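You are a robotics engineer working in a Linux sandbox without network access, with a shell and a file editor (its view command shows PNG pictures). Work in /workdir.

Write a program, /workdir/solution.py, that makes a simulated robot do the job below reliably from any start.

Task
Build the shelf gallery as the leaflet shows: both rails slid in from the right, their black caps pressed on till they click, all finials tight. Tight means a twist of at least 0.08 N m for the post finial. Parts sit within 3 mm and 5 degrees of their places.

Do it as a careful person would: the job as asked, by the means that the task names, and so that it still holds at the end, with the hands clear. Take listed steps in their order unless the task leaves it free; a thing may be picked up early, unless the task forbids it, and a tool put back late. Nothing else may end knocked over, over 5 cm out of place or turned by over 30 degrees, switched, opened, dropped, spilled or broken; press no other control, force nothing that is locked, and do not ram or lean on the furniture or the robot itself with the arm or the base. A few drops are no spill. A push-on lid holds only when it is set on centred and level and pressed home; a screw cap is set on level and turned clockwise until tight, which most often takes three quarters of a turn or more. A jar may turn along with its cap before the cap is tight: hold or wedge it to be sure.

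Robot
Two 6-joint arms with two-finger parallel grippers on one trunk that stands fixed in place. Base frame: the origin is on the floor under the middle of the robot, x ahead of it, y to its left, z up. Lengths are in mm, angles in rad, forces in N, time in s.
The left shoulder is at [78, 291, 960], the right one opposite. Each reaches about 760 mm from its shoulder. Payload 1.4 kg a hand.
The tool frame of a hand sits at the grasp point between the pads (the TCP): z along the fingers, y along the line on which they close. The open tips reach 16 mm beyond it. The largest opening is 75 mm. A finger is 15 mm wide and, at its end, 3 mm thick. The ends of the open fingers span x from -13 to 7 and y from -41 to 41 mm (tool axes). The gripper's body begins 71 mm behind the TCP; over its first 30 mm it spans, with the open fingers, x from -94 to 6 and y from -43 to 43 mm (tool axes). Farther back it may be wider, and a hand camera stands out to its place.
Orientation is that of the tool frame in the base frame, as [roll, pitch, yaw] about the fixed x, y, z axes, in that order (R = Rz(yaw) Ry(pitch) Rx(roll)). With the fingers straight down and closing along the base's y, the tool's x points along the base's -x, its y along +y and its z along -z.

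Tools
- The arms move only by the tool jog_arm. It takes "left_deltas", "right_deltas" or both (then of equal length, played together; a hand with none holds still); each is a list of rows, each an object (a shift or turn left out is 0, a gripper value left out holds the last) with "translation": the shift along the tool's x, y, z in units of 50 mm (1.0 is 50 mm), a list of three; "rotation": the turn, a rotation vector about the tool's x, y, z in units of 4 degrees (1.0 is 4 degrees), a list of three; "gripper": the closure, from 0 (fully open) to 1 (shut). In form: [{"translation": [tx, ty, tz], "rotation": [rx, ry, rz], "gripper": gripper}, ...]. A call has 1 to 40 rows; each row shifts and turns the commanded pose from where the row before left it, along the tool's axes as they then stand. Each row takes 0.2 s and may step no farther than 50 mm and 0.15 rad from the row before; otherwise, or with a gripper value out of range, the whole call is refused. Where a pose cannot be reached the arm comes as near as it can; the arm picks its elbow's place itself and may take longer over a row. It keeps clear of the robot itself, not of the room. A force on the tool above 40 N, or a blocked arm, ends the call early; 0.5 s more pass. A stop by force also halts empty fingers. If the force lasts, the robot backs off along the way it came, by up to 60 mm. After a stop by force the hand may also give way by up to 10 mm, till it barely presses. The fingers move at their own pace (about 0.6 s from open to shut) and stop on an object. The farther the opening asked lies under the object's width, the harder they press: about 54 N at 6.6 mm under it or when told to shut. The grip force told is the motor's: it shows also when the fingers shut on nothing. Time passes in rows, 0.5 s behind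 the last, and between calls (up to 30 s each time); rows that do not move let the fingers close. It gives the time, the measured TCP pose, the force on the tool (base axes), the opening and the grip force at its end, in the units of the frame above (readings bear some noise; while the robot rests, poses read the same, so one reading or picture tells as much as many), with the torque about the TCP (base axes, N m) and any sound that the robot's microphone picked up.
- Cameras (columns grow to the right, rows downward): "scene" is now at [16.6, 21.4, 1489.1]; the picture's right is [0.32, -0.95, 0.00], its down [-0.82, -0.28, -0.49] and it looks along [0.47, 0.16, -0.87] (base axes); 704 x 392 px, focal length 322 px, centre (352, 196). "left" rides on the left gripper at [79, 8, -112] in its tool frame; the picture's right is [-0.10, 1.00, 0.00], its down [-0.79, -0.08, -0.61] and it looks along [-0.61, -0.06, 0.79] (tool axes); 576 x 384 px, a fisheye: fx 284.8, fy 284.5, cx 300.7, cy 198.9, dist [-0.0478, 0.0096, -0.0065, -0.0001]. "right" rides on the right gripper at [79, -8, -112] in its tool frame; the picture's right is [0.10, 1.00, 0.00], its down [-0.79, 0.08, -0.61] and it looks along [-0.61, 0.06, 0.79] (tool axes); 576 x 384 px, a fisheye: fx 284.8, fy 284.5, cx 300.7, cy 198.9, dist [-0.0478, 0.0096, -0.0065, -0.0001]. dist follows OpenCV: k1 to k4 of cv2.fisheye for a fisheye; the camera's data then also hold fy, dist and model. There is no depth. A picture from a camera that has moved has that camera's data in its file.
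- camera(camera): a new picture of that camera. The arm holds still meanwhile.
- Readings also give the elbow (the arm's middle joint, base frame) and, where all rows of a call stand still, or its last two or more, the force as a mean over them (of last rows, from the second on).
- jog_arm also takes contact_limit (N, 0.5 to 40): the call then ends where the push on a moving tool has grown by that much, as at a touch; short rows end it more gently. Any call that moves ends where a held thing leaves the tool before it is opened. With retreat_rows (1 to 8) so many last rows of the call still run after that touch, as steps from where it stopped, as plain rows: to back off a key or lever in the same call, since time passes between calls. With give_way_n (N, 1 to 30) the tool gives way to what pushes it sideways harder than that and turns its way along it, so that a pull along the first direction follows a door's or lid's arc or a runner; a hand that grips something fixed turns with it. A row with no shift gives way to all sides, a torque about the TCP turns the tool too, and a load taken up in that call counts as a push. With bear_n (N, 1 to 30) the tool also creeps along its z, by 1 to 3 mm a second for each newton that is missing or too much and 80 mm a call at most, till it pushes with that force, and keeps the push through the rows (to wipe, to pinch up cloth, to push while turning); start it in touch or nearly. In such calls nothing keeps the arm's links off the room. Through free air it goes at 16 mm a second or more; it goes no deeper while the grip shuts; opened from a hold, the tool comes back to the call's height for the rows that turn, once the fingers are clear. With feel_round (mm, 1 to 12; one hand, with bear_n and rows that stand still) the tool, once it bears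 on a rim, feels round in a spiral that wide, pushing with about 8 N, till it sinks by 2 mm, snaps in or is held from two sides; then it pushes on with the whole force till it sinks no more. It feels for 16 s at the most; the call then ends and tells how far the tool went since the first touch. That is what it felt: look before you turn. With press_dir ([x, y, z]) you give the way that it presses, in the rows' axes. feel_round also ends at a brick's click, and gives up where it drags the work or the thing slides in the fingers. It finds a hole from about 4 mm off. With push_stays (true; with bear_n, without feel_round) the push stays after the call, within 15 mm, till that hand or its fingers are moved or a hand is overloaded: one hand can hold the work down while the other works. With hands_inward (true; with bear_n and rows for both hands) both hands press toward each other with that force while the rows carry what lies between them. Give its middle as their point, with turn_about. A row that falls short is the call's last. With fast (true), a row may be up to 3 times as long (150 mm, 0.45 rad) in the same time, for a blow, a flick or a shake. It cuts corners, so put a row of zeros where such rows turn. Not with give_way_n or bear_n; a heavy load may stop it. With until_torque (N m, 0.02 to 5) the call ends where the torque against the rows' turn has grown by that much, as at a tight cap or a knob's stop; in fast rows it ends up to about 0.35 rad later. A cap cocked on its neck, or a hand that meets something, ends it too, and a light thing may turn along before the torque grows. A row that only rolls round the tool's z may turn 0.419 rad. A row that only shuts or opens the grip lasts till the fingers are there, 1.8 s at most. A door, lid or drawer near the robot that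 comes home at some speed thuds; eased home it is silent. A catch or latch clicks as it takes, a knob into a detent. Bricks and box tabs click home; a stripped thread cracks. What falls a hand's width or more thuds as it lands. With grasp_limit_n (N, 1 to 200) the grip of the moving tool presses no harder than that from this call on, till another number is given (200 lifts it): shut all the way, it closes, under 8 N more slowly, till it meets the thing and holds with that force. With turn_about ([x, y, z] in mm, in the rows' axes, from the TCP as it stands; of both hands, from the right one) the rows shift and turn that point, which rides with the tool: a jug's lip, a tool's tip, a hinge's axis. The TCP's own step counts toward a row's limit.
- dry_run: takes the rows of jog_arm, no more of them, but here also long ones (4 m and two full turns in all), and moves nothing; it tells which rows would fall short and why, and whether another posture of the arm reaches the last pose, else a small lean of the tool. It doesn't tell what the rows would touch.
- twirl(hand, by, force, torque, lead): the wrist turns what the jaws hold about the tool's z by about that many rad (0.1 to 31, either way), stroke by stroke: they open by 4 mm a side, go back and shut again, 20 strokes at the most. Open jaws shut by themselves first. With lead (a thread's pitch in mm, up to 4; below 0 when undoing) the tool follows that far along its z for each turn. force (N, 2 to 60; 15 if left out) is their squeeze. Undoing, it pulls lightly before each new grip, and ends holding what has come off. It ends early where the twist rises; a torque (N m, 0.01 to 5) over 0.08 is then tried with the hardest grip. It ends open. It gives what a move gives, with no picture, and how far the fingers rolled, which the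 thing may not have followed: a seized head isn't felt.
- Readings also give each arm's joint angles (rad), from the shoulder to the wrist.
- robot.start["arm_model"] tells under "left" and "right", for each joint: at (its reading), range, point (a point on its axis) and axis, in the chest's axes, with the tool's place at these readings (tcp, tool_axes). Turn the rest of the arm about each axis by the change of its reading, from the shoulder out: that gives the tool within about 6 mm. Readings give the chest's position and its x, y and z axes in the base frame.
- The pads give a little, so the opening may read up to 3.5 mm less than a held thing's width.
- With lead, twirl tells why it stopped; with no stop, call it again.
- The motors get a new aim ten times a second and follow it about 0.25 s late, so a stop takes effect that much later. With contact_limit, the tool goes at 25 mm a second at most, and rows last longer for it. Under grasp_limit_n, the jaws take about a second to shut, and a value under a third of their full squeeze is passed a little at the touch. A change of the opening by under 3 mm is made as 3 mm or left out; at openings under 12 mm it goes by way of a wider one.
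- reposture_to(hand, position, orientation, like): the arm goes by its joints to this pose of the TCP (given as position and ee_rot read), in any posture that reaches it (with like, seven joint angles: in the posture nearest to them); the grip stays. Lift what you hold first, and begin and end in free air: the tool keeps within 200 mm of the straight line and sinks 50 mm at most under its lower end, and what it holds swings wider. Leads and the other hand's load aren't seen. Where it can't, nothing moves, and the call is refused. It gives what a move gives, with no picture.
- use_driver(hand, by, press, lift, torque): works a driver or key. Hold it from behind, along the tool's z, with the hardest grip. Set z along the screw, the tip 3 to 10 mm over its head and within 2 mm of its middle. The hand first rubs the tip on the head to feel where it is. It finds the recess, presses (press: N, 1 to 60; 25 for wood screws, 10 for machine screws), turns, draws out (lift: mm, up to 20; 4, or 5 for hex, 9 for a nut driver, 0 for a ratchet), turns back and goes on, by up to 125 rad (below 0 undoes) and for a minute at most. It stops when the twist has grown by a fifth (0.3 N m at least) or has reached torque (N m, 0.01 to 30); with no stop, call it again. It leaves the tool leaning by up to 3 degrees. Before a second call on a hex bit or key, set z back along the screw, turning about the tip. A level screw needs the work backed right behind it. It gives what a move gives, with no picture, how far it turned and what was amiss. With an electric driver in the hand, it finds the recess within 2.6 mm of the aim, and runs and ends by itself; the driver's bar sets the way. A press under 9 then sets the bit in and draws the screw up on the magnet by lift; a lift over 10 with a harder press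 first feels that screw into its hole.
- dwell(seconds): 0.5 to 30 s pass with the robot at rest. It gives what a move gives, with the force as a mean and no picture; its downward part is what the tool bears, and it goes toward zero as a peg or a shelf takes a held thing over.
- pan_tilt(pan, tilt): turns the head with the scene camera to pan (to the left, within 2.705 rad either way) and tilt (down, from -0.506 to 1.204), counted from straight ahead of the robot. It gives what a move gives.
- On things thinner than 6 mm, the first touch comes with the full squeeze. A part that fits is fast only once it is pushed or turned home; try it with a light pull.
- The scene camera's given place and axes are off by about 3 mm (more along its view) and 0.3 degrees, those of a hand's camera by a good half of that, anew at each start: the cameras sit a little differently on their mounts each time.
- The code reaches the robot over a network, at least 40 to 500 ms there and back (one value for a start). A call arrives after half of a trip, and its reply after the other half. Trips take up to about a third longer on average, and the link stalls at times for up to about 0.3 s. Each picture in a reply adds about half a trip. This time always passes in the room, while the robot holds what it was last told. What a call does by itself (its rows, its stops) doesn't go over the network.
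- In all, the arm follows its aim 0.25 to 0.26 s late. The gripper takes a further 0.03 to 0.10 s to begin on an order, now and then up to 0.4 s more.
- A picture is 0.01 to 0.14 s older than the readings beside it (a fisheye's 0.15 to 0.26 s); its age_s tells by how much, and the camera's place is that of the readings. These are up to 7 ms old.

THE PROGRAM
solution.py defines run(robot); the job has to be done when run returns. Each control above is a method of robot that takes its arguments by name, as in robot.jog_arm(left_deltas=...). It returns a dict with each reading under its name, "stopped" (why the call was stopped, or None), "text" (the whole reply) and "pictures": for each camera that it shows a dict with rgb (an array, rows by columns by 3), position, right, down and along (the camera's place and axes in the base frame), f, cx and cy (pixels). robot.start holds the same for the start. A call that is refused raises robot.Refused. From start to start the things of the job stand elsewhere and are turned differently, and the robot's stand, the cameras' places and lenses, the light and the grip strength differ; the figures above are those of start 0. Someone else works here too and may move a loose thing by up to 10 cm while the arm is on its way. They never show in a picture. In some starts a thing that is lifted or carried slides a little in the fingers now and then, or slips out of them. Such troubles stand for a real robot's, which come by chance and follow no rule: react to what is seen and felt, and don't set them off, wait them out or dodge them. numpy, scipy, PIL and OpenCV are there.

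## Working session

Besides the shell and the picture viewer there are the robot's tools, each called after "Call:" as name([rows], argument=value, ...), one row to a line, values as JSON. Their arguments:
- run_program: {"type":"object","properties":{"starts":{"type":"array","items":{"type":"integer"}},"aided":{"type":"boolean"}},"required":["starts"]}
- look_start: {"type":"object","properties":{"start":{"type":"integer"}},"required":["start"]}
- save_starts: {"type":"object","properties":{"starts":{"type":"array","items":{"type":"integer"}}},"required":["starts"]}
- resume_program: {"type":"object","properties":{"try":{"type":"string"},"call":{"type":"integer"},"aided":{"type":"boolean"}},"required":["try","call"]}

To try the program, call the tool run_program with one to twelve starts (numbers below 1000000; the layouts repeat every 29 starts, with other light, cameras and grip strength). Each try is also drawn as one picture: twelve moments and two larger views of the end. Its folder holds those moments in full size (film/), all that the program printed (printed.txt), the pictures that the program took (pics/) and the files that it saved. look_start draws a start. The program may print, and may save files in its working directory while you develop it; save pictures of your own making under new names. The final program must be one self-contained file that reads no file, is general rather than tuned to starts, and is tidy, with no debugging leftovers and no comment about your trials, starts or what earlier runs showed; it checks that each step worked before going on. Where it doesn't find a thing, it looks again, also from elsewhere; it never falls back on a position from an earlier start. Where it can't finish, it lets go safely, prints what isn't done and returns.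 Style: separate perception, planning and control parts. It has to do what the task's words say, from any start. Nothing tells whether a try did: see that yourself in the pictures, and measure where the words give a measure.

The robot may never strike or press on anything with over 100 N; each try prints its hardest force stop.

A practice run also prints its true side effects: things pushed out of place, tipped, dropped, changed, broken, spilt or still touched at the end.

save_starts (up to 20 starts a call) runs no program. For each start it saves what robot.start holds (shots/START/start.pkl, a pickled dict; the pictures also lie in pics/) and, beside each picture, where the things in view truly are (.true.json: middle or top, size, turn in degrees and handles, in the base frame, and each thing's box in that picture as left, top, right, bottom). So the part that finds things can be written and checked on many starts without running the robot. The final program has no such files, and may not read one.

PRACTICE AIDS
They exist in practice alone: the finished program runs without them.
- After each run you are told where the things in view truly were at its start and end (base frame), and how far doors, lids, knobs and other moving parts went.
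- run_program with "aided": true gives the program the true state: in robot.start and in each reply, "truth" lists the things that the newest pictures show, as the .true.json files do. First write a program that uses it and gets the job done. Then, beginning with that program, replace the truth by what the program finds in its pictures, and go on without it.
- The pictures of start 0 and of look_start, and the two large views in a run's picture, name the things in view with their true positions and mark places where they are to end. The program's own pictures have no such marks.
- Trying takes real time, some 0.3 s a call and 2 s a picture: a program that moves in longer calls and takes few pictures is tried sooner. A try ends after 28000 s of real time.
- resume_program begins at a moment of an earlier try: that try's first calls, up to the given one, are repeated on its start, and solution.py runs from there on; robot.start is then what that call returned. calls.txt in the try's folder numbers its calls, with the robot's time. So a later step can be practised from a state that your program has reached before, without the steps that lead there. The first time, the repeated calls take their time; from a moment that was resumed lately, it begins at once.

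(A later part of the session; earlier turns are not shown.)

```bash
cd /workdir; wc -l src/*.py; cat src/scene.py
```

```text
   243 src/arm.py
   192 src/bench.py
   142 src/calib.py
    31 src/cam.py
   221 src/edges.py
   312 src/fitting.py
   288 src/grasp.py
   215 src/handle.py
   111 src/job.py
   193 src/kin.py
    86 src/parts.py
   259 src/room.py
   468 src/scene.py
   144 src/solid.py
  2905 total


# ----------------------------------------------------------------------------
# Perception: the things on the table, and refining their poses from views
# ----------------------------------------------------------------------------
SURE, LIKELY = 0.62, 0.45


class Stance:
    """A way in which a part rests. Cut at `level` over the ground it shows a length by width footprint;
    `poses` are those that the part may have with that footprint on the origin and along x,
    give or take `play` mm in height and as many degrees of tilt."""

    def __init__(self, name, level, footprint, poses, on_table=False, play=1.5):
        self.name, self.level, self.footprint, self.poses = name, level, footprint, poses
        self.on_table, self.play = on_table, play


def upright(*turns):
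    return [pose(rot_z(math.radians(a))) for a in turns]


def lying(middle, height, droop, turns=(0, 180), spins=(0,)):
    """Poses on the side, with the point `middle` of the axis at `height` and the far end `droop` degrees down."""
    axes = [rot_z(math.radians(a)) @ rot_y(math.radians(90 + droop)) @ rot_z(math.radians(b))
            for a in turns for b in spins]
    return [pose(R, UP * height - R[:, 2] * middle) for R in axes]


def leaning(middle, radius, slopes, spins=(0,)):
    """Poses with either end on the table and the other one propped up, at each of the slopes (degrees)."""
    return [T for slope in slopes for sign in (1, -1)
            for T in lying(middle, middle * math.sin(math.radians(slope)) + radius, sign * slope, spins=spins)]


class Kind:
    """`top` is the height of the face on which parts may rest, for kinds that have one."""

    def __init__(self, name, shape, count, stances, top=None):
        self.name, self.shape, self.count, self.stances, self.top = name, shape, count, stances, top


BOARD = Kind("board", BOARD_SHAPE, 1, [Stance("flat", 22, (400, 140), upright(0, 180), True)], BOARD_TOP)
HOLDER = Kind("post holder", HOLDER_SHAPE, 1, [Stance("flat", 22, (130, 110), upright(0, 90), True)], 24.0)
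RAIL_REST = Kind("rail rest", RAIL_REST_SHAPE, 1, [Stance("flat", 8, (220, 90), upright(0), True)], 6.0)
CAP_REST = Kind("cap rest", CAP_REST_SHAPE, 1, [Stance("flat", 8, (90, 40), upright(0), True)], 8.4)
RAIL = Kind("rail", RAIL_SHAPE, 2, [Stance("racked", 20, (360, 8), lying(RAIL_LENGTH / 2, 20, 0), True),
                                    Stance("lying", 6, (360, 8), lying(RAIL_LENGTH / 2, 6, 0.6)),
                                    Stance("leaning", 28, (200, 8), leaning(RAIL_LENGTH / 2, 6, (4, 9)), True, 4.0)])
POST = Kind("post", POST_SHAPE, 5, [Stance("upright", 60, (20, 20), upright(0, 30, 60, 90, 120, 150)),
                                    Stance("lying", 12, (88, 20), lying(46, 10.6, 2.9, spins=(0, 90))),
                                    Stance("leaning", 30, (60, 20), leaning(46, 8, (18, 36, 56), (0, 30, 60)), True, 10.0)])
FINIAL = Kind("finial", FINIAL_SHAPE, 5, [Stance("lying", 10, (32, 20), lying(16, 10, 5.5, range(0, 360, 45))),
                                          Stance("upright", 12, (22, 22), upright(0))])
CAP = Kind("cap", CAP_SHAPE, 2, [Stance("lying", 8, (24, 15), lying(12, 7.6, 0, range(0, 360, 45))),
                                 Stance("upright", 12, (16, 16), upright(0))])
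HEAD = Kind("rail's head", HEAD_SHAPE, 2, [])
STUB = Kind("shaft behind a supposed head", STUB_SHAPE, 0, [])
END_FOR_END, QUARTER_TURN = pose(rot_x(math.pi), UP * RAIL_LENGTH), pose(rot_z(math.pi / 2))


class Thing:
    """A part or fixture. It rests in a stance, or rides with its `parent`: the board, or an arm.
    `seat` is the place on the board in which it sits, or into which it is going."""

    def __init__(self, kind, T, stance=None):
        self.kind, self.shape, self.stance = kind, kind.shape, stance
        self.parent, self.local, self.seat = None, T, None

    @property
    def pose(self):
        return self.local if self.parent is None else self.parent.pose @ self.local

    @pose.setter
    def pose(self, T):
        self.local = T if self.parent is None else inverse(self.parent.pose) @ T

    @property
    def middle(self):
        return apply(self.pose, self.shape.middle)

    def attach(self, parent):
        T = self.pose
        self.parent = parent
        self.pose = T


class Freedom:
    """How far a thing may be from its believed pose: spreads of shift (mm) and turn (degrees) in a pivot frame."""

    def __init__(self, thing, shift, turn, pivot=None):
        self.thing, self.spread = thing, np.concatenate([shift, np.radians(turn)])
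        self.pivot = pose(p=thing.middle) if pivot is None else pivot


class Survey:
    """The poses of some things that fit a few views best. `commit` takes them over."""

    CAMERA_SPREAD = vec(0.7, 0.7, 0.7, 0.003, 0.003, 0.003)

    def __init__(self, views, freedoms, things, reaches=(8, 4, 2.5), spacing=4.0):
        self.views, self.freedoms = views, freedoms
        self.believed = {thing: thing.pose for thing in list(things) + [f.thing for f in freedoms]}
        self.slots = {f.thing: k for k, f in enumerate(freedoms)}
        self.moving = [t for t in self.believed if t in self.slots or t.parent in self.slots]
        self.pairs = [(k, thing) for k, view in enumerate(views) for thing in self.moving if view.may_show(thing)]
        sightings = [Sighting(views[k].picture, thing.shape, lambda x, k=k, t=thing: self._seen(k, t, x),
                              lambda x, k=k, t=thing: self._others(k, t, x)) for k, thing in self.pairs]
        cameras = [self.CAMERA_SPREAD * (1 if view.model is views[0].model else 3) for view in views[1:]]
        prior = np.concatenate([f.spread for f in freedoms] + cameras)
        self.fit = Fit(sightings, prior, reaches=reaches, spacing=spacing)

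    def pose_of(self, thing, x=None):
        x = self.fit.x if x is None else x
        T = self.believed[thing]
        for mover in (thing, thing.parent):
            if mover in self.slots:
                k = self.slots[mover]
                pivot = self.freedoms[k].pivot
                T = pivot @ twist(x[6 * k:6 * k + 6]) @ inverse(pivot) @ T
        return T

    def _from_base(self, k, x):
        at = 6 * (len(self.freedoms) + k - 1)
        return self.views[k].from_base if k == 0 else twist(x[at:at + 6]) @ self.views[k].from_base

    def _seen(self, k, thing, x):
        return self._from_base(k, x) @ self.pose_of(thing, x)

    def _others(self, k, thing, x):
        from_base = self._from_base(k, x)
        bodies = [(t.shape, self.pose_of(t, x)) for t in self.believed if t is not thing] + self.views[k].occluders
        return [(shape, from_base @ T) for shape, T in bodies]

    def support(self, thing):
        """The share that the pictures bear out of the visible edges of a thing and of what is fixed to it,
        and how many samples these make."""
        rows = [(s, e) for (_, t), s, e in zip(self.pairs, self.fit.support, self.fit.extent)
                if t is thing or t.parent is thing and t not in self.slots]
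        support, extent = np.sum(rows, axis=0) if rows else (0.0, 0.0)
        return support / max(extent, 1e-6), extent

    def filling(self, thing):
        """The share of the thing's visible area that has its material's colour."""
        total, count = 0.0, 1e-6
        for k, view in enumerate(self.views):
            if (k, thing) in self.pairs:
                v, u = np.nonzero(silhouette(view.lens, [(thing.shape, self._seen(k, thing, self.fit.x))]))
                every = slice(None, None, len(u) // 400 + 1)
                uv = np.column_stack([u, v])[every][view.picture.blocked[v, u][every] == 0]
                bodies = [(thing.shape, self._seen(k, thing, self.fit.x))] + self._others(k, thing, self.fit.x)
                uv = uv[first_hit(bodies, view.lens.rays(uv))[1] == 0]
                total += view.picture.looks_like(thing.shape.material)[uv[:, 1], uv[:, 0]].sum()
                count += len(uv)
        return total / count

    def merit(self, thing):
        return self.support(thing)[0] * min(self.filling(thing) / 0.6, 1.0)

    def confirms(self, thing, share=0.5, extent=12):
        found, length = self.support(thing)
        return found > share and length > extent

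    def mend_spin(self, part):
        """Gives a post a quarter turn if its holes are seen in the faces thought plain. Returns whether it does."""
        def holes(k, turn):
            T, others = self._seen(k, part, self.fit.x) @ turn, self._others(k, part, self.fit.x)
            matches = EdgeMatches(self.views[k].picture, part.shape, T, others, 2.5)
            return (matches.pull(np.zeros(len(matches.uv)), 1.0)[1] - 0.4) @ (matches.kinds == ANY_MARK)

        if part.kind is not POST or sum(holes(k, QUARTER_TURN) - holes(k, np.eye(4)) for k, t in self.pairs if t is part) < 3:
            return False
        part.local = part.local @ QUARTER_TURN
        return True

    def commit(self):
        poses = {thing: self.pose_of(thing) for thing in self.moving}
        for thing in sorted(poses, key=lambda t: t.parent is not None):
            thing.pose = poses[thing]


def search(views, things, part, starts, freedoms):
    """The survey that shows a part best, begun from one pose after the other till there is no doubt.

    `freedoms()` gives the freedoms for the part as it then lies."""
    def survey_from(T):
        part.pose = T
        survey = Survey(views, freedoms(), things, (12, 6, 3.5, 2.5))
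        share, extent = survey.support(part)
        return (share - 0.35) * extent, survey

    was = part.pose
    merit, best = survey_from(was)
    for T in starts:
        if best.confirms(part, SURE):
            break
        rival, survey = survey_from(T)
        if rival > max(1.2 * merit, 3):
            merit, best = survey_from(survey.pose_of(part))
    part.pose = was
    return best


class Seat:
    """A part's place in the board's frame. The part comes out of it along `way`."""

    def __init__(self, name, kind, T):
        self.name, self.kind, self.pose = name, kind, T
        self.way = T[:3, 2] * (-1 if kind is RAIL else 1)

    def at(self, out, spin=0.0):
        return shifted(self.pose, out * self.way) @ pose(rot_z(spin))

    def out(self, local):
        return (local - self.pose)[:3, 3] @ self.way

    def spin(self, local):
        """A quarter turn for a post that has its holes across the board, else none."""
        return math.pi / 2 if self.kind is POST and abs(local[0, 0]) < 0.7 else 0.0


POST_SEATS = [Seat("post %d" % (k + 1), POST, pose(p=socket - UP * TENON)) for k, socket in enumerate(SOCKETS)]
FINIAL_SEATS = [Seat("finial %d" % (k + 1), FINIAL, seat.at(POST_TOP)) for k, seat in enumerate(POST_SEATS)]
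RAIL_SEATS = [Seat(name + " rail", RAIL, pose(rot_y(-math.pi / 2), SOCKETS[-1] + vec(POST_WIDTH / 2 + RAIL_HEAD, 0, z - TENON)))
              for name, z in zip(("lower", "upper"), POST_HOLES)]
CAP_SEATS = [Seat("cap of the " + seat.name, CAP, seat.at(CAP_DEPTH - RAIL_LENGTH)) for seat in RAIL_SEATS]


def board_about(board, point):
    return Freedom(board, (3, 3, 2), (0.25, 0.25, 0.4), pose(p=point))


def shaft_goes_on(views, things, T):
    """Whether a rail's shaft is seen behind what looks like its head at T."""
    stub = Thing(STUB, T)
    survey = Survey(views, [Freedom(stub, (2, 2, 0.1), (2, 2, 0.1), T)], things)
    return survey.support(stub)[1] > 6 and survey.merit(stub) > 0.3


def sight_in_seat(views, things, part, outs, least):
    """How far a part stands out of its seat, searched for from each of `outs`; None if it isn't there."""
    board, seat, others, found = part.parent, part.seat, [t for t in things if t is not part], [(least, None)]
    for out in outs:
        probe = Thing(HEAD if part.kind is RAIL else part.kind, seat.at(out, seat.spin(part.local)))
        probe.parent = board
        chosen, play = best_views(views, probe, 4), 0.8 + out / 80
        if chosen:
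            freedoms = [board_about(board, probe.middle), Freedom(probe, (play, play, 4), (0.7, 0.7, 2.5), probe.pose)]
            survey = Survey(chosen, freedoms, others, (10, 6, 3.5, 2.5))
            merit, T = survey.merit(probe), survey.pose_of(probe)
            if survey.support(probe)[1] > 6 and survey.confirms(board) and merit > least:
                if part.kind is not RAIL or not shaft_goes_on(chosen, others, T):
                    found.append((merit, seat.out(inverse(survey.pose_of(board)) @ T)))
    return max(found, key=lambda entry: entry[0])[1]


def locate_in_seat(views, things, part):
    """Like `sight_in_seat`, from near where the part is believed to be; a rail is then sought all along its way."""
    out, (step, least) = part.seat.out(part.local), (8, 0.4) if part.kind is RAIL else (4, LIKELY)
    found = sight_in_seat(views, things, part, {max(round(out + step * k), 0) for k in range(-2, 3)}, least)
    if found is None and part.kind is RAIL:
        found = sight_in_seat(views, things, part, range(0, 270, step), 0.5)
    return found


# ----------------------------------------------------------------------------
# Perception: finding things in overhead maps made from several views
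# ----------------------------------------------------------------------------
def vote(views, material, points, explained=()):
    """From -1 to 1 for each of the points (m, n, 3): whether the views show the material there.

    What is seen of the bodies in `explained` doesn't count."""
    total, weight = 0.0, 0.02
    for view in views:
        clear = 1 - np.maximum(view.picture.blocked, view.mask_of(explained, view.from_base, 2))
        clear[[0, -1]], clear[:, [0, -1]] = 0, 0
        seen = apply(view.from_base, points)
        uv = view.lens.project(seen)
        w = read_along(clear, uv) * (seen[..., 2] > 0) * (300 / np.linalg.norm(seen, axis=-1).clip(200)) ** 2
        total = total + w * (2 * read_along(view.picture.looks_like(material), uv) - 1)
        weight = weight + w
    return (total / weight).astype(np.float32)


def solidity(views, thing):
    """The vote for the least convincing third of a part's axis, or for a fixture's middle."""
    points = BEADS[thing.kind][:, :3] if thing.kind in BEADS else [thing.shape.middle]
    votes = np.sort(vote(views, thing.shape.material, apply(thing.pose, points)[None])[0])
    return votes[:math.ceil(len(votes) / 3)].mean()


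class Overhead:
    """A grid over the table on which the views vote for materials."""

    def __init__(self, views, low, high, cell):
        self.views, self.cell = views, cell
        self.xy = np.stack(np.meshgrid(*[np.arange(a, b, cell) for a, b in zip(low, high)], indexing="ij"), -1)

    def votes(self, material, z, explained=()):
        return vote(self.views, material, np.dstack([self.xy, np.broadcast_to(z, self.xy.shape[:2])]), explained)

    def places(self, votes, length, width, most):
        """The best few (score, x, y, turn) for a footprint with the material inside and not around it."""
        rim = max(8.0, 0.12 * width)
        half = int((math.hypot(length, width) / 2 + rim) / self.cell) + 2
        x, y = np.indices((2 * half + 1,) * 2) * self.cell - half * self.cell
        best, best_turn = np.full(votes.shape, -1.0), np.zeros(votes.shape)
        count = 1 if length == width else int(np.clip(math.pi * length / min(width, 40), 8, 120))
        for turn in np.arange(count) * math.pi / count:
            u, v = x * math.cos(turn) + y * math.sin(turn), y * math.cos(turn) - x * math.sin(turn)
            out = np.maximum(np.abs(u) - length / 2, np.abs(v) - width / 2)
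            inside, around = ramp(out, 0, -self.cell), (out > 2) & (out < rim + 2)
            kernel = (0.6 * inside / inside.sum() - 0.4 * around / around.sum()).astype(np.float32)
            score = cv2.filter2D(votes, -1, kernel, borderType=cv2.BORDER_CONSTANT)
            best_turn[score > best], best = turn, np.maximum(best, score)
        found = []
        while len(found) < most and best.max() > 0.2:
            at = np.unravel_index(best.argmax(), best.shape)
            found.append((best[at], *self.xy[at], best_turn[at]))
            local = (self.xy - self.xy[at]) @ rot_z(best_turn[at])[:2, :2]
            best[(np.abs(local) < vec(length, width) * 0.7 + 4).all(-1)] = -1
        return found


def ground_height(things, xy):
    """Height of what lies under the points: the table, or the top of a fixture."""
    z = np.full(np.shape(xy)[:-1], TABLE_Z)
    for thing in things:
        if thing.kind.top is not None:
            local = (xy - thing.pose[:2, 3]) @ thing.pose[:2, :2]
            z[(np.abs(local) < thing.shape.corners.max(0)[:2]).all(-1)] = TABLE_Z + thing.kind.top
    return z


def best_views(views, thing, count):
    """The views that show most of a thing, each from a different direction."""
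    corners = apply(thing.pose, thing.shape.corners[::max(len(thing.shape.corners) // 16, 1)])
    worth = np.array([view.shows(corners).mean() / np.linalg.norm(view.camera[:3, 3] - thing.middle) for view in views])
    sights = np.array([unit(view.camera[:3, 3] - thing.middle) for view in views])
    chosen = []
    while len(chosen) < count and worth.max(initial=0) > 0:
        k = worth.argmax()
        chosen.append(views[k])
        worth = worth * (1 - 0.5 * ramp(sights @ sights[k], 0.8, 1.0))
        worth[k] = 0
    return chosen


def try_place(views, things, kind, stance, place):
    """The best-fitting thing of a kind at a place on the table, as a list of at most one (merit, thing)."""
    _, x, y, turn = place
    z = TABLE_Z if stance.on_table else float(ground_height(things, vec(x, y)))
    tilt, swing = 0.3 if kind.top else stance.play, min(20.0, 600 / stance.footprint[0])
    best = None
    for local in stance.poses:
        thing = Thing(kind, pose(rot_z(turn), vec(x, y, z)) @ local, stance)
        chosen = best_views(views, thing, 4)
        if chosen:
            survey = Survey(chosen, [Freedom(thing, (5, 5, stance.play), (tilt, tilt, swing))], things, (10, 6, 3.5, 2.5), 5.0)
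            share, extent = survey.support(thing)
            if extent > 12 and (best is None or share > best[0]):
                best = share, thing, survey
    if best is None:
        return []
    share, thing, survey = best
    survey.commit()
    survey.mend_spin(thing)
    merit = survey.merit(thing)
    if kind is RAIL:
        thing.pose = max((thing.pose, thing.pose @ END_FOR_END), key=lambda T: head_evidence(views, things, T))
        merit = (merit + solidity(views, thing)) / 2
    return [(merit, thing)]


def restance(survey, things, part):
    """Gives a small part another stance or heading if a close view fits that clearly better. Returns whether it does."""
    others, place = [t for t in things if t is not part], (0, *part.middle[:2], 0)
    tried = [entry for stance in part.kind.stances for entry in try_place(survey.views, others, part.kind, stance, place)]
    merit, found = max(tried, key=lambda entry: entry[0], default=(0, part))
    if merit < max(SURE, survey.merit(part) + 0.13) or found.pose[:3, 2] @ part.pose[:3, 2] > 0.9:
        return False
    part.pose, part.stance = found.pose, found.stance
    return True


def head_evidence(views, things, T):
    """Above zero where the views show a rail's head at T, below where they show that there is none."""
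    head = Thing(HEAD, T)
    chosen = best_views(views, head, 4)
    if not chosen:
        return 0.0
    survey = Survey(chosen, [Freedom(head, (1, 1, 3), (1, 1, 1), T)], things)
    return (survey.merit(head) - 0.3) * survey.support(head)[1]


def find(views, things, kind, wanted, area):
    """Up to `wanted` things of a kind that the views show in an area (two corners), besides the known `things`."""
    overhead = Overhead(views, *area, 2.0 if kind.top is None else 4.0)
    material, tried = kind.shape.material, []
    ground = ground_height(things, overhead.xy)

    def best(least):
        chosen = []
        for merit, thing in sorted(tried, key=lambda entry: -entry[0]):
            if merit > least and not any(overlap(thing, other) for other in list(things) + chosen):
                chosen.append(thing)
        return chosen[:wanted]

    for stance in kind.stances:
        explained = [(t.shape, t.pose) for t in list(things) + best(SURE) if t.shape.material == material]
        votes = overhead.votes(material, stance.level + (TABLE_Z if stance.on_table else ground), explained)
        for place in overhead.places(votes, *stance.footprint, wanted - len(best(SURE)) + 3):
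            tried += try_place(views, list(things) + best(SURE), kind, stance, place)
            if len(best(SURE)) == wanted:
                return best(SURE)
    return best(LIKELY)


def board_guesses(views):
    """Rough poses of the board, either way round, from views of arms that aren't calibrated yet."""
    overhead = Overhead(views, (150, -500), (950, 700), 4.0)
    places = overhead.places(overhead.votes("board", TABLE_Z + BOARD_TOP), *BOARD.stances[0].footprint, 1)
    return [pose(rot_z(turn), vec(x, y, TABLE_Z)) @ local for _, x, y, turn in places for local in BOARD.stances[0].poses]


def refind_board(views, things, board):
    """Follows the board, with what is fitted to it, to where the views show it. Returns whether they do."""
    was, found = board.pose, []
    moved = [T for T in board_guesses(views) if T[:3, 0] @ was[:3, 0] > 0]
    for board.pose in [was] + moved:
        survey = Survey(best_views(views, board, 6), [Freedom(board, (10, 10, 1), (0.1, 0.1, 3))], things, (20, 10, 5, 2.5), 6.0)
        found.append((survey.support(board)[0], survey.pose_of(board)))
    share, T = max(found, key=lambda entry: entry[0])
    board.pose = pose(rot_z(math.atan2(T[1, 0], T[0, 0])), vec(T[0, 3], T[1, 3], TABLE_Z)) if share > LIKELY else was
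    return share > LIKELY


def table_area(views):
    """Two corners of the table top: the largest patch of its colour."""
    overhead = Overhead(views, (100, -800), (1100, 1000), 8.0)
    votes = cv2.blur(overhead.votes("table", TABLE_Z), (3, 3))
    _, labels, stats, _ = cv2.connectedComponentsWithStats((votes > -0.2).astype(np.uint8) & (votes != 0))
    xy = overhead.xy[labels == 1 + stats[1:, cv2.CC_STAT_AREA].argmax()]
    return np.percentile(xy, 0.5, axis=0) - 15, np.percentile(xy, 99.5, axis=0) + 15


def overlap(a, b):
    """Whether two things claim the same room."""
    return min(b.shape.distance(apply(inverse(b.pose), a.middle)), a.shape.distance(apply(inverse(a.pose), b.middle))) < 3.0


class Clutter:
    """Height map of what stands on the table besides the kit. The leaflet leans away from the robot."""

    CELL, SLOPE, HIGHEST = 6.0, 1.4, 270.0

    def __init__(self, views, things, area):
        self.low = area[0] + 45
        overhead = Overhead(views, self.low, area[1] - 45, self.CELL)
        foreign = overhead.votes("table", TABLE_Z, [(t.shape, t.pose) for t in things]) < -0.6
        foreign = cv2.morphologyEx(foreign.astype(np.uint8), cv2.MORPH_OPEN, np.ones((9, 9), np.uint8))
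        foreign[-1] = 1
        behind = np.maximum.accumulate(cv2.dilate(foreign, np.ones((5, 5), np.uint8)), axis=0)
        self.heights = TABLE_Z + np.minimum(np.cumsum(behind, axis=0) * self.CELL * self.SLOPE, self.HIGHEST)

    def height(self, xy):
        cell = np.clip(((xy - self.low) / self.CELL).round().astype(int), 0, np.array(self.heights.shape) - 1)
        return self.heights[cell[..., 0], cell[..., 1]]
```

```bash
cd /workdir; cat src/handle.py
```

```text
# ----------------------------------------------------------------------------
# Control: taking, carrying and setting down parts
# ----------------------------------------------------------------------------
class Handler(Bench):
    """Brings parts into the hand that can fit them."""

    def on_table(self, thing):
        return Freedom(thing, (4, 4, 1.2), (0.6, 0.6, min(8.0, 200 / thing.shape.radius)))

    def in_hand(self, thing, lone_view):
        """The hand's own camera can hardly tell how far off the part is."""
        turn, arm = (0.8, 2.5, 0.8) if thing.kind in (POST, RAIL) else (2, 5, 2), thing.parent
        sight = arm.pose @ pose(rot_y(math.atan2(-arm.model.mount[0, 3], -arm.model.mount[2, 3])))
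        return Freedom(thing, (2.5, 0.8, 0.8 if lone_view else 2.5), turn, sight)

    def sight_lying(self, view, thing):
        """A survey of a part that is about to be taken."""
        way = np.zeros(3) if thing.seat is None else self.board.pose[:3, :3] @ thing.seat.way
        shifts = [d * way for d in (-8, 8) if way.any()] + list(ring(10, 0, 6))
        return search([view], self.things, thing, [shifted(thing.pose, s) for s in shifts], lambda: [self.on_table(thing)])

    def sight_held(self, views, arm, board_freedom):
        """A survey of the board and of the part in the hand, which may have slid or swung between the fingers."""
        slides = [pose(p=p[[0, 2, 1]]) for p in np.vstack([ring(7, 0, 6), ring(14, 0, 10)])]
        swings = [pose(rot_y(math.radians(a))) for a in (6, -6, 12, -12)]
        starts = [arm.pose @ T @ arm.held.local for T in slides + swings]
        return search(views, self.things, arm.held, starts, lambda: [board_freedom, self.in_hand(arm.held, len(views) == 1)])

    def take(self, thing, arm, grasp, width, slack=4.5):
        """Grips a part with the tool at `grasp` in its frame; the fingers have to stop within `slack` of `width`."""
        gap = width + FINGER_ROOM
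        self.travel(arm, plan_standoff(self.room(arm, alone=True), thing.pose @ grasp, gap), gap)
        survey = self.sight_lying(self.look(arm), thing)
        if not (survey.confirms(thing, LIKELY) or survey.confirms(thing, 0.3) and survey.filling(thing) > 0.75):
            raise Astray("the %s is not where it was" % thing.kind.name)
        survey.commit()
        if survey.mend_spin(thing) or thing.kind in (CAP, FINIAL) and thing.seat is None and restance(survey, self.things, thing):
            raise Setback("the %s lies otherwise than thought" % thing.kind.name)
        shorter = thing.pose @ grasp @ np.array([pose(p=-back * UP) for back in np.arange(0, 3.1, 0.5)])
        T = shorter[(joint_margin(arm.model.rough_joints(shorter)) > 0.005).argmax()]
        arm.settle(shifted(T, -min(pose_gap(T, arm.pose)[0], 30) * T[:3, 2]), 2.0, 2)
        for rise in (0, 1.5, 3, 4.5):
            arm.settle(shifted(T, rise * UP), 1.2, 4, pace=0.25)
            arm.grip()
            print('   grip', d6(T, arm.pose), 'gap', arm.gap)  # DEV
            if arm.gap < width + 1.5:
                break
            arm.open(gap)
        if not width - slack < arm.gap < width + 1.5:
            self.let_go(arm, gap)
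            raise Astray("the fingers missed the %s" % thing.kind.name)
        unaligned = untwist(inverse(arm.pose) @ thing.pose @ grasp) * vec(1, 0, 1, 0, 1, 0)
        way = UP if thing.seat is None else self.board.pose[:3, :3] @ thing.seat.way
        thing.parent, thing.local, thing.seat, arm.held = arm, twist(unaligned) @ inverse(grasp), None, thing
        arm.move(shifted(T, 25 * way), 0.25)

    def let_go(self, arm, gap, out=None):
        """Opens the fingers without load on them and draws them back; a part is left so far `out` of its seat."""
        arm.relax()
        thing, arm.held = arm.held, None
        if thing is not None:
            self.place(thing, out)
        arm.open(gap)
        arm.move(plan_standoff(self.room(arm), arm.pose, gap), 0.25)

    def set_down(self, arm, targets, stance, costs=0.0):
        """Sets the part in the hand down in the handiest of some poses."""
        thing, gap = arm.held, arm.gap + FINGER_ROOM
        tools = targets @ inverse(thing.local)
        costs = costs + rate_tools(self.room(arm, alone=True), with_approach(tools), gap, 0.0)
        if not np.isfinite(costs.min()):
            raise Setback("no way to set the %s down" % thing.kind.name)
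        T, target = tools[costs.argmin()], targets[costs.argmin()]
        self.travel(arm, shifted(T, 25 * UP))
        arm.settle(shifted(T, 5 * UP), 1.5, 3, pace=0.25)
        arm.press(Push(shifted(T, -UP), -1.5 * UP, apply(target, thing.shape.middle)), pace=0.15)
        self.let_go(arm, gap)
        thing.pose, thing.stance = shifted(target, (thing.pose - target)[:3, 3] * vec(1, 1, 0)), stance

    def rest(self, arm, T, stance):
        """Sets the part in the hand down at T, turned about its own axis as suits the arm."""
        self.set_down(arm, T @ np.array([pose(rot_z(a)) for a in GRASPS[arm.held.kind].spins]), stance)

    def room_when_built(self, arm):
        built = [Thing(seat.kind, self.board.pose @ seat.pose) for seat in POST_SEATS + RAIL_SEATS + FINIAL_SEATS]
        return Room(arm.model, built + [t for t in self.things if t.kind.top is not None], self.clutter)

    def within_reach(self, thing):
        return any(rate_grasps(self.room_when_built(arm), GRASPS[thing.kind], [thing.pose]).min() < 6
                   for arm in self.arms.values())

    def haul(self, thing):
        """Catches hold of a part as it lies and draws it nearer. Returns whether there is a way to."""
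        plans = [(*plan_catch(self.room(arm, [thing], alone=True), thing), arm) for arm in self.arms.values()]
        cost, T, arm = min(plans, key=lambda plan: plan[0])
        others, grasp = [t for t in self.things if t is not thing], inverse(thing.pose) @ T
        targets, costs = haul_targets(thing, T, arm.side, *free_spots(others, self.clutter, self.area))
        costs += rate_tools(self.room_when_built(arm), [targets @ grasp], CATCH_WIDTH, 0.0)
        if not np.isfinite(cost + costs.min()):
            return False
        self.take(thing, arm, grasp, CATCH_WIDTH, CATCH_WIDTH - 8)
        self.set_down(arm, targets, thing.stance, costs)
        return True

    def rake(self, thing):
        """Sweeps a part that no hand reaches nearer with a loose rail, and puts that back. Returns whether there is a way to."""
        plans = [(*plan_rake(self.room(arm, [rail, thing], alone=True), rail, thing, self.area), rail, arm)
                 for rail in self.things if rail.kind is RAIL and rail.parent is None for arm in self.arms.values()]
        if not any(np.isfinite(plan[0]) for plan in plans):
            return False
        _, grasp, stroke, rail, arm = min(plans, key=lambda plan: plan[0])
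        was, stance = rail.pose, rail.stance
        self.take(rail, arm, grasp, RAIL_WIDTH)
        tools = stroke @ inverse(rail.local)
        self.make_way(arm, tools)
        self.travel(arm, shifted(tools[0], 45 * UP))
        arm.settle(shifted(tools[0], 8 * UP), 2.0, 2, pace=0.25)
        arm.press(*[Push(shifted(T, -5 * UP)) for T in tools], Push(shifted(tools[-1], 45 * UP)), pace=0.15)
        self.set_down(arm, was[None], stance)
        return True

    def plan(self, thing, goal_costs):
        rooms = {side: self.room(arm, [thing], alone=True) for side, arm in self.arms.items()}
        return plan_hop(rooms, thing, goal_costs, lambda: resting_places(thing, self.things, self.clutter, self.area))

    def seated(self, seat):
        return next((t for t in self.things if t.seat is seat and t.parent is self.board), None)

    def fetch(self, seat, rate, sides=tuple(ARM_BASE)):
        """Passes a part on till the arm on one of the sides holds it in a way that suits the seat; returns that arm.

        `rate(room)` gives the costs of the grasps at the seat for the room's arm.
        A part that lies on the board is used first, since it is in the way there."""
        for arm in self.arms.values():
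            if arm.held is not None:
                return arm
        parts = [self.seated(seat)] if self.seated(seat) else [t for t in self.things if t.kind is seat.kind and t.parent is None]
        if not parts:
            raise Astray("no loose %s is to be seen" % seat.kind.name)
        goal_costs = {side: rate(self.room(self.arms[side], parts[:1] * bool(parts[0].seat), alone=True)) for side in sides}
        for _ in range(4):
            hops = [(hop, part) for part in parts for hop in [self.plan(part, goal_costs)] if hop is not None]
            if not hops:
                break
            hop, part = min(hops, key=lambda entry: (-ground_height([self.board], entry[1].middle[:2]), entry[0].cost))
            arm = self.arms[hop.side]
            self.take(part, arm, hop.grasp, hop.width)
            if hop.target is None:
                return arm
            self.rest(arm, hop.target, hop.stance)
            parts = [part]
        if any(self.haul(part) or self.rake(part) for part in parts if part.kind in CATCH_POINTS and part.parent is None):
            raise Astray("a %s had to be drawn nearer first" % seat.kind.name)
        raise Astray("no way to bring a %s to its place" % seat.kind.name)

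    def best_spin(self, arm, seat, spins, outs, force=np.zeros(3)):
        """Of like turns of the held part about its axis, the one that suits the arm best while it goes into the seat."""
        stages = [self.board.pose @ np.array([seat.at(out, a) for a in spins]) @ inverse(arm.held.local) for out in outs]
        cost = rate_tools(self.room(arm, alone=True), with_approach(stages[0]) + stages[1:], arm.gap + 10, 0.0)
        if not np.isfinite(cost.min()):
            raise Setback("the %s can't be brought to its place as it is held" % arm.held.kind.name)
        usable = np.isfinite(cost)
        cost[usable] += rate_giving(arm.model, stages[0][usable], (self.board.pose @ seat.pose)[:3, 3], force)
        return spins[cost.argmin()]

    @contextlib.contextmanager
    def entering(self, arm, seat):
        """While the held part goes into a seat. After a setback it is drawn out again, or left there if it sticks."""
        part, begun, way = arm.held, arm.pose, self.board.pose[:3, :3] @ seat.way
        part.seat = seat

        def depth():
            return (begun - arm.pose)[:3, 3] @ way

        try:
            yield
        except Setback:
            if arm.held is part and not arm.empty():
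                arm.relax()
                if arm.draw(shifted(arm.pose, way * (depth() + 10))) or depth() < 8:
                    part.seat = None
                else:
                    self.let_go(arm, arm.gap + FINGER_ROOM, max(seat.out(inverse(self.board.pose) @ part.pose), 0))
            raise

    def gauge(self, arm, points, axis=None, enough=1.0):
        """The board's pose as this arm finds it near some points. A part that it holds is measured too,
        with the help of the other hand's camera, for going in along `axis`."""
        held, focus, views = arm.held, points.mean(0), []
        if held is not None:
            eye = (arm.pose @ arm.model.mount)[:3, 3]
            bodies = [(t.shape, t.pose) for t in self.things] + arm.bodies()[:2]
            known = insight(eye, focus) * max(share_seen(eye, points, bodies), 0.3) * self.look(arm).shows(points).mean()
            views = self.watch(arm.partner, points, [held], known, axis, enough)
        views.insert(0, self.look(arm))
        for _ in range(4):
            freedom = board_about(self.board, focus)
            survey = self.sight_held(views, arm, freedom) if held else Survey(views, [freedom], self.things, (12, 6, 3.5, 2.5))
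            frame = survey.pose_of(self.board)
            change = untwist(inverse(self.board.pose) @ frame) * vec(1, 1, 0, 0, 0, 1)
            moved = np.linalg.norm(change[:2]) > 5 or abs(change[5]) > 0.01
            self.board.pose = self.board.pose @ twist(change * (1 if moved else 0.4))
            if not moved:
                break
        if not survey.confirms(self.board, 0.55):
            raise Astray("the board is not where it was")
        if held is not None:
            if not survey.confirms(held, 0.42):
                raise Setback("the %s is not in the hand as thought" % held.kind.name)
            held.pose = survey.pose_of(held)
            if survey.mend_spin(held):
                raise Setback("the post is held with its holes the wrong way")
        return frame
```

```bash
cd /workdir; cat src/bench.py
```

```text
# ----------------------------------------------------------------------------
# Control: both arms at the table, looking and travelling
# ----------------------------------------------------------------------------
def stand(x, y, z, yaw, lean):
    return pose(tool_down(math.radians(yaw), math.radians(lean)), vec(x, y, z))


PARKING = {"left": stand(260, 470, 990, 35, 5), "right": stand(260, -470, 990, -35, 5)}
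LOOKOUTS = {"left": [stand(*p) for p in ((330, 200, 930, -15, 25), (300, 80, 900, -10, 0), (450, 130, 890, -50, 20),
                                         (540, 250, 900, -60, 40), (590, 400, 900, 0, 45), (480, 360, 890, 50, 15),
                                         (420, 570, 900, 20, 30), (290, 480, 900, 45, 0), (270, 320, 900, -5, 0))],
            "right": [stand(*p) for p in ((350, -80, 930, 25, 25), (300, -110, 900, 10, 0), (440, 0, 890, 60, 30),
                                          (540, -130, 900, 60, 40), (590, -230, 900, 0, 45), (470, -150, 890, -35, 15),
                                          (430, -360, 900, 70, 30), (380, -330, 900, 5, 15))]}


class Bench:
    """The arms, and what is known of the things on the table. `fast` holds the seats that are finished."""

    def __init__(self, robot):
        self.robot = robot
        self.arms = {side: Arm(robot, side) for side in ARM_BASE}
        self.arms["left"].partner, self.arms["right"].partner = self.arms["right"], self.arms["left"]
        self.things, self.board, self.area, self.clutter = [], None, None, None
        self.fast, self.shunned, self.tours, self.random = set(), [], 0, np.random.default_rng(0)

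    @staticmethod
    def sweep(arm, T):
        """Moves between poses that are high over the table."""
        arm.swing(joint_steps([arm.q, arm.joints_for(T)], 0.05)[1:])

    def tour(self, arm):
        """Views from all round the table; each further tour takes them from somewhat other places."""
        views, sway = [], self.tours * 2.4
        for T in LOOKOUTS[arm.side]:
            if self.tours:
                T = pose(rot_z(0.3 * math.sin(sway)) @ T[:3, :3], T[:3, 3] + 25 * heading(sway) + 15 * UP)
            if joint_margin(arm.model.joints(T)) > 0.03 or not self.tours:
                if self.board is None:
                    self.sweep(arm, T)
                    views.append(arm.look())
                elif self.try_travel(arm, T, arm.OPEN):
                    views.append(self.look(arm))
        return views

    def calibrate(self):
        """Finds the board, and on it the errors of both arms. Returns the views taken."""
        views = []
        for arm in self.arms.values():
            self.sweep(arm.partner, PARKING[arm.partner.side])
            own = self.tour(arm)
            fit_mount(arm.model, own[:4])
            arm.model.calibrated = True
            views += own
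        self.tours += 1
        for view in views:
            view.update()
        board = calibrate_on_board(views, board_guesses(views))
        if board is None:
            raise Astray("the board is not to be seen")
        for arm in self.arms.values():
            arm.locate(arm.read)
        self.board, self.area = Thing(BOARD, board, BOARD.stances[0]), table_area(views)
        self.things = [self.board]
        return views

    def review(self):
        """Finds the board again and checks the parts on it that aren't fast. Returns the views taken."""
        views = []
        for arm in self.arms.values():
            if arm.held is None:
                self.park(arm.partner)
                views += self.tour(arm)
        self.tours += 1
        if not views or not refind_board(views, self.things, self.board):
            raise Astray("the board is not to be seen")
        for part in self.things:
            if part.parent is self.board and part.seat not in self.fast:
                out = locate_in_seat(views, self.things, part)
                if out is not None or part.kind is not RAIL or solidity(views, part) < 0:
                    self.place(part, out)
        return views

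    def survey(self):
        """Looks over the table with the hand cameras and finds the kit.

        A thing that isn't found again keeps its place, unless the views show that it has left."""
        views = self.calibrate() if self.board is None else self.review()
        loose = [t for t in self.things[1:] if t.parent is None]
        self.things = [t for t in self.things if t not in loose]
        for kind in (HOLDER, RAIL_REST, CAP_REST, RAIL, POST, FINIAL, CAP):
            wanted = kind.count - sum(t.kind is kind for t in self.things)
            found = find(views, self.things, kind, wanted, self.area) if wanted else []
            found += [t for t in loose if t.kind is kind and solidity(views, t) > -0.2 and not any(overlap(t, f) for f in found)]
            self.things += found[:wanted]
        self.clutter = self.clutter or Clutter(views, self.things, self.area)

    def place(self, part, out):
        """Notes how far a part stands out of its seat; None means that it isn't there."""
        if out is None:
            part.attach(None)
            part.seat = None
        else:
            part.attach(self.board)
            part.local = part.seat.at(out, part.seat.spin(part.local))

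    def room(self, arm, without=(), alone=False):
        things = [t for t in self.things if t not in without and t is not arm.held]
        return Room(arm.model, things, self.clutter, None if alone else arm.partner, self.shunned)

    def try_travel(self, arm, T, gap=None, insist=False):
        """Brings the tool to T if there is a clear route, or, if it insists, a narrow one.

        An empty hand changes its opening to `gap` on the way."""
        if arm.adrift:
            arm.anchor()
        goal, widest, room = arm.joints_for(T), max(arm.gap, gap or 0), self.room(arm)
        if room.other_clearance(T[None])[0] < 10:
            return False

        def routes():
            yield plan_route(room, arm.q, goal, widest, arm.held, 0.08)
            if insist:
                yield plan_route(room, arm.q, goal, widest, arm.held, 0.025)
                yield plan_escape(room, arm.q, goal, widest, arm.held, self.random)

        paths = (joint_steps([arm.q] + route, 0.03) for route in routes() if route is not None)
        path = next((path for path in paths if arm.may_swing(path[1:])), None)
        if path is None:
            return False
        clear = minimum_filter1d(room.clearance(path, widest, arm.held), 5)
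        arm.swing(path[1:], np.clip(clear / 70, 0.2, 1.0 if arm.held is None else 0.7)[1:], gap)
        arm.anchor(30.0)
        return True

    def travel(self, arm, T, gap=None):
        """Brings the tool to T; an idle arm that is in the way is parked first."""
        other = arm.partner
        if not self.try_travel(arm, T, gap):
            if other.held is None and not self.parked(other):
                self.try_travel(other, PARKING[other.side], insist=True)
            if not self.try_travel(arm, T, gap, insist=True):
                self.shunned += [T] * 3
                raise Setback("no clear way for the %s arm" % arm.side)

    def parked(self, arm):
        return pose_gap(arm.pose, PARKING[arm.side])[0] < 50

    def park(self, arm):
        if not self.parked(arm):
            self.travel(arm, PARKING[arm.side])

    def make_way(self, arm, tools):
        """Parks the other arm if it is near any of the tool poses that this one is about to pass."""
        if self.room(arm).other_clearance(np.array(tools)).min() < 20:
            self.park(arm.partner)

    def look(self, arm):
        return arm.look(arm.partner.bodies())

    def watch(self, arm, points, without=(), known=np.zeros((3, 3)), axis=np.zeros(3), enough=1.0):
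        """Views of some points, for which the arm finds itself lookouts till their place is known well enough."""
        bodies = [(t.shape, t.pose) for t in self.things if t not in without] + arm.partner.bodies()
        views = []
        while len(views) < 2 and doubt(known, axis) > enough:
            for T, then in plan_lookouts(self.room(arm), arm.pose, points, bodies, known, axis):
                if doubt(then, axis) < 0.8 * doubt(known, axis) and self.try_travel(arm, T, arm.OPEN):
                    views.append(self.look(arm))
                    known = then
                    break
            else:
                break
        return views

    def inspect(self, arm, part):
        """How far a part stands out of its seat, as this arm, or else the other, sees it from close by."""
        way = self.board.pose[:3, :3] @ part.seat.way
        points = apply(part.pose, ring(6, {POST: 50, RAIL: 4}.get(part.kind, 12), 4))
        views = self.watch(arm, points, [part], 20 * (np.eye(3) - np.outer(way, way)), enough=1.1) or [self.look(arm)]
        out = locate_in_seat(views, self.things, part)
        if out is None and arm.partner.held is None:
            self.park(arm)
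            views = self.watch(arm.partner, points, [part], enough=1.3)
            out = locate_in_seat(views, self.things, part)
        if out is None:
            raise Astray("the %s is not to be seen in its place" % part.seat.name)
        self.place(part, out)
        if part.kind is POST and Survey(views, [board_about(self.board, part.middle)], self.things).mend_spin(part):
            raise Setback("the post has its holes the wrong way")
        return out
```

```bash
cd /workdir; cat src/job.py; sed -n 1,140p src/fitting.py
```

```text
# ----------------------------------------------------------------------------
# The job: the leaflet's steps in their order, and getting over setbacks
# ----------------------------------------------------------------------------
class Job(Fitter):
    TRIES = 10

    @property
    def troubles(self):
        """Besides setbacks: calls that the robot refuses, and sums that fail on what a view shows."""
        return Setback, self.robot.Refused, ValueError, IndexError, ArithmeticError, cv2.error

    def steps(self):
        """Posts and finials go on from the end that is harder to reach."""
        def reach(seat):
            return min(np.linalg.norm((self.board.pose @ seat.pose)[:3, 3] - base) for base in ARM_BASE.values())

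        order = -1 if self.board is not None and reach(POST_SEATS[-1]) > reach(POST_SEATS[0]) else 1
        return POST_SEATS[::order] + [RAIL_SEATS[0], CAP_SEATS[0], RAIL_SEATS[1], CAP_SEATS[1]] + FINIAL_SEATS[::order]

    def persist(self, name, step):
        """Works at a step, looking again where something is astray, till it is done. Returns whether it is."""
        trouble, self.shunned = None, []
        for tried in range(self.TRIES):
            try:
                if trouble is not None:
                    self.recover(trouble, tried)
                step()
                return True
            except self.troubles as setback:
                print("%s: %s" % (name, setback))
                trouble = setback
        return False

    def gather(self):
        """Draws nearer the parts that are hard to reach, or will be once the gallery stands."""
        for arm in self.arms.values():
            self.put_down(arm)
        far = [t for t in self.things if t.kind in CATCH_POINTS and not self.within_reach(t)]
        beyond = [part for part in far if not self.haul(part)]
        if any(self.rake(part) for part in beyond):
            raise Astray("a part had to be raked nearer first")
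        if len(beyond) < len(far):
            self.survey()

    def finish(self, seat):
        fit = {POST: self.fit_post, RAIL: self.fit_rail, CAP: self.fit_cap, FINIAL: self.fit_finial}[seat.kind]
        done = self.persist(seat.name, lambda: seat in self.fast or fit(seat))
        if done:
            self.fast.add(seat)
        return done

    def check_rails(self):
        """The capped rails can still slide a little, so each is pushed home, and again till both are seen to be there."""
        for tolerance in (-np.inf, 1.2, 1.2):
            if not any([self.push_home(seat, tolerance) for seat in RAIL_SEATS]):
                return

    def clear(self, arm):
        """Takes the load off a hand; an empty one is drawn back from what it touches."""
        if arm.held is not None and arm.empty():
            part, arm.held = arm.held, None
            self.place(part, None if part.seat is None else max(part.seat.out(inverse(self.board.pose) @ part.pose), 0))
        arm.relax()
        if arm.held is None:
            if not arm.empty():
                arm.open(min(arm.gap + FINGER_ROOM, arm.OPEN))
            if self.room(arm).hand_clearance(arm.pose[None], arm.gap)[0] < 15:
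                arm.move(plan_standoff(self.room(arm), arm.pose, arm.gap), 0.25)

    def put_down(self, arm):
        """Lays the part in the hand, if any, on a free spot."""
        for T, stance in resting_places(arm.held, self.things, self.clutter, self.area) if arm.held else ():
            with contextlib.suppress(Setback):
                return self.rest(arm, T, stance)

    def recover(self, trouble, tried):
        """Frees the hands. A part in the hand gets a second go before it is put down and taken anew."""
        for arm in self.arms.values():
            self.shunned.append(arm.pose)
            self.clear(arm)
        holders = [arm for arm in self.arms.values() if arm.held is not None]
        if holders and tried % 2 == 0:
            self.put_down(holders[0])
        if isinstance(trouble, Astray) or tried > 1:
            self.survey()

    def work(self):
        for _ in range(3):
            with contextlib.suppress(*self.troubles):
                self.survey()
                break
        if self.clutter is not None:
            self.persist("gathering", self.gather)
            if all(self.finish(seat) for seat in self.steps()) and not self.persist("rails", self.check_rails):
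                self.fast -= set(RAIL_SEATS)

    def stand_back(self):
        for step, arm in itertools.product((self.clear, self.put_down, self.park), self.arms.values()):
            with contextlib.suppress(*self.troubles):
                step(arm)


def run(robot):
    job = Job(robot)
    job.work()
    if job.clutter is not None:
        job.stand_back()
    missing = [seat.name for seat in job.steps() if seat not in job.fast]
    print("Not done: " + ", ".join(missing) if missing else "The shelf gallery is built.")


# ----------------------------------------------------------------------------
# Control: fitting each kind of part
# ----------------------------------------------------------------------------
CAP_FORCES = (6, 14, 17, 20, 23)
FINIAL_GRIP, FINIAL_TWIST = 35.0, 0.14
SEATED = 2.0


class Fitter(Handler):
    """A `frame` is the board's pose as one arm finds it."""

    def fit_post(self, seat):
        """The tenon's corner goes in first, is drawn into the socket's corner, and the post is then set upright."""
        frame, post = self.board.pose, self.seated(seat)
        if post is not None and seat.out(post.local) < SEATED and not seat.spin(post.local):
            return
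        arm = self.fetch(seat, lambda room: rate_grasps(room, GRASPS[POST], [frame @ seat.pose]))
        post, home = arm.held, seat.at(0, self.best_spin(arm, seat, (0, math.pi), (0, 40)))

        def tool(corner, tilt, inset, height):
            R = rot_exp(np.cross(UP, unit(corner)) * math.radians(tilt))
            return frame @ home @ pose(R, corner * (6.1 - inset) + UP * (TENON + height) - R @ corner * 5.7) @ inverse(post.local)

        corners = vec((1, 1, 0), (1, -1, 0), (-1, 1, 0), (-1, -1, 0))
        stages = [np.array([tool(c, 8, 3.5, height) for c in corners]) for height in (0, 25)]
        corner = corners[rate_tools(self.room(arm, alone=True), stages, arm.gap, 0.0).argmin()]
        self.travel(arm, tool(corner, 8, 3.5, 25))
        arm.settle(tool(corner, 8, 3.5, 9), 1.5, 2, pace=0.25)
        frame = self.gauge(arm, apply(frame @ home, [UP * (TENON + h) for h in (2, 14, 35)]), UP, 1.4)
        inward, foot = (frame @ home)[:3, :3] @ unit(corner), apply(frame @ home, UP * TENON)
        with self.entering(arm, seat):
            arm.settle(tool(corner, 8, 3.5, 3), 1.0, 4)
            arm.press(Push(tool(corner, 8, 3.5, -1), -3 * UP, foot), Push(tool(corner, 8, 0, -3), 3 * inward - 3 * UP, foot),
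                      Push(tool(corner, 0, 0.4, -8), inward - 3 * UP, foot), pause=4)
            print('   post in', d6(frame @ home, post.pose))  # DEV
            if seat.out(inverse(frame) @ post.pose) > TENON - 3:
                arm.feel(Push(tool(corner, 0, 0.4, -3), -3 * UP, foot), 5.0)
            arm.press(*[Push(tool(corner, 0, 0.4, -TENON), -force * UP, foot) for force in (8, 2)], pause=2)
            print('   post', d6(frame @ home, post.pose))  # DEV
            if seat.out(inverse(frame) @ post.pose) > 8:
                raise Setback("the post did not go into its socket")
        self.let_go(arm, POST_WIDTH + FINGER_ROOM, 0.0)
        if self.inspect(arm, post) > SEATED:
            raise Setback("the post stands proud of its socket")

    def fit_rail(self, seat):
        """A hand threads the rail through the first posts, lets go, and pushes it home by its head."""
        arm = None if self.seated(seat) else self.thread_rail(seat)
        for _ in range(4):
            arm = self.push_home(seat, SEATED, arm)
            if arm is None:
                return
        raise Setback("the rail does not go home")

    def push_home(self, seat, tolerance, observer=None):
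        """Pushes on a rail's head if it is seen to stand out by more than the tolerance; returns the arm that did."""
        rail = self.seated(seat)
        nearest = min(self.arms.values(), key=lambda arm: np.linalg.norm(rail.pose[:3, 3] - ARM_BASE[arm.side]))
        out = self.inspect(observer or nearest, rail)
        if out < tolerance:
            return None
        stages = [left for left in (150, 75) if left < out - 20] + [0]
        arm, pushes = self.poise(rail, [max(out, SEATED)] + stages)
        for start, end, left in zip(pushes, pushes[1:], stages):
            self.slide(arm, start.tool, end.tool)
            self.place(rail, left)
        arm.press(pushes[-1].times(4))
        arm.relax()
        arm.move(shifted(arm.pose, -12 * pushes[-1].wrench[:3]), 0.3)
        arm.move(plan_standoff(self.room(arm), arm.pose, arm.gap), 0.3)
        return arm

    def thread_rail(self, seat):
        """Two posts bear the rail when it is let go; beyond them it finds the holes better by itself."""
        frame, before_post = self.board.pose, RAIL_LENGTH - RAIL_HEAD
        stages = (before_post + 10, before_post - 151)
        arm = self.fetch(seat, lambda room: rate_grasps(room, GRASPS[RAIL], [frame @ seat.at(out) for out in stages]))
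        rail, spin = arm.held, self.best_spin(arm, seat, np.radians(ALL_ROUND), stages)

        def tool(out):
            return frame @ seat.at(out, spin) @ inverse(rail.local)

        self.travel(arm, tool(before_post + 30))
        arm.settle(tool(before_post + 14), 1.5, 2, pace=0.25)
        frame = self.gauge(arm, apply(frame @ seat.pose, [UP * (RAIL_HEAD - d) for d in (2, 14, 40)]), frame[:3, 0])
        self.make_way(arm, [tool(out) for out in np.linspace(*stages, 6)])
        with self.entering(arm, seat):
            arm.settle(tool(before_post + 4), 1.0, 4)
            self.slide(arm, tool(before_post + 4), tool(stages[1]))
            holes = apply(frame @ seat.pose, [UP * (RAIL_HEAD + d) for d in (-20, 8, 88)])
            frame = self.gauge(arm, holes, frame[:3, 0], 2.5)
            print('   threaded', apply(inverse(rail.pose) @ frame @ seat.pose, [UP * (RAIL_HEAD + d) for d in (8, 88)]))  # DEV
            if np.abs(apply(inverse(rail.pose) @ frame @ seat.pose, [UP * (RAIL_HEAD + d) for d in (8, 88)])[:, :2]).max() > 7:
                raise Astray("the rail missed a post's hole")
        self.let_go(arm, 26.0, seat.out(inverse(frame) @ rail.pose))
        return arm

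    def slide(self, arm, start, end):
        """Pushes a rail along in steps too short to move the board; where it sticks, eases off and feels round."""
        way = unit((end - start)[:3, 3])
        for share in np.linspace(0, 1, int(pose_gap(start, end)[0] / 12) + 2)[1:]:
            T = blend(start, end, share)
            for radius in (2.0, 4.0, 6.0, None):
                arm.press(Push(T, 0.4 * way), pace=0.25)
                lag = (T - arm.pose)[:3, 3] @ way
                if lag < 7:
                    break
                print('   slide', d6(T, arm.pose), 'lag %.1f' % lag, arm.force, share)  # DEV
                if radius is None:
                    raise Astray("the rail does not slide")
                arm.move(shifted(T, -(lag + 8) * way), 0.25)
                arm.feel(Push(shifted(T, -lag * way), 0.7 * way), radius)
            arm.trim(shifted(T, -lag * way))

    def poise(self, rail, outs):
        """Brings the shut fingers of the handier arm behind a rail's head.

        Returns that arm, and pushes of 1 N on the head with the rail so far out."""
        way = self.board.pose[:3, :3] @ -rail.seat.way
        heads = [(self.board.pose @ rail.seat.at(out))[:3, 3] - UP * out / 80 for out in [outs[0] + 12] + outs]
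        plans = [(*plan_prod(self.room(arm, [rail], alone=True), heads, way, 6.0), arm) for arm in self.arms.values()]
        cost, tools, arm = min(plans, key=lambda plan: plan[0])
        if not np.isfinite(cost):
            raise Setback("no way to push on the rail's head")
        self.make_way(arm, tools)
        self.travel(arm, plan_standoff(self.room(arm, alone=True), tools[0], 0.0), 0.0)
        believed = self.board.pose
        local = self.gauge(arm, np.array(heads[1:2])) @ inverse(believed)
        arm.settle(local @ tools[0], 1.0, 4, pace=0.25)
        return arm, [Push(local @ T, way, apply(local, head)) for T, head in zip(tools[1:], heads[1:])]

    @contextlib.contextmanager
    def holding(self, arm, rail):
        """While the arm grips a seated rail. Yields a push of 1 N that keeps it home and bears down on it a little."""
        way, gap = self.board.pose[:3, :3] @ -rail.seat.way, RAIL_WIDTH + FINGER_ROOM
        T = plan_hold(self.room(arm, [rail]), rail, CAP_FORCES[1] * way)
        if T is None:
            raise Setback("no way to hold the rail")
```

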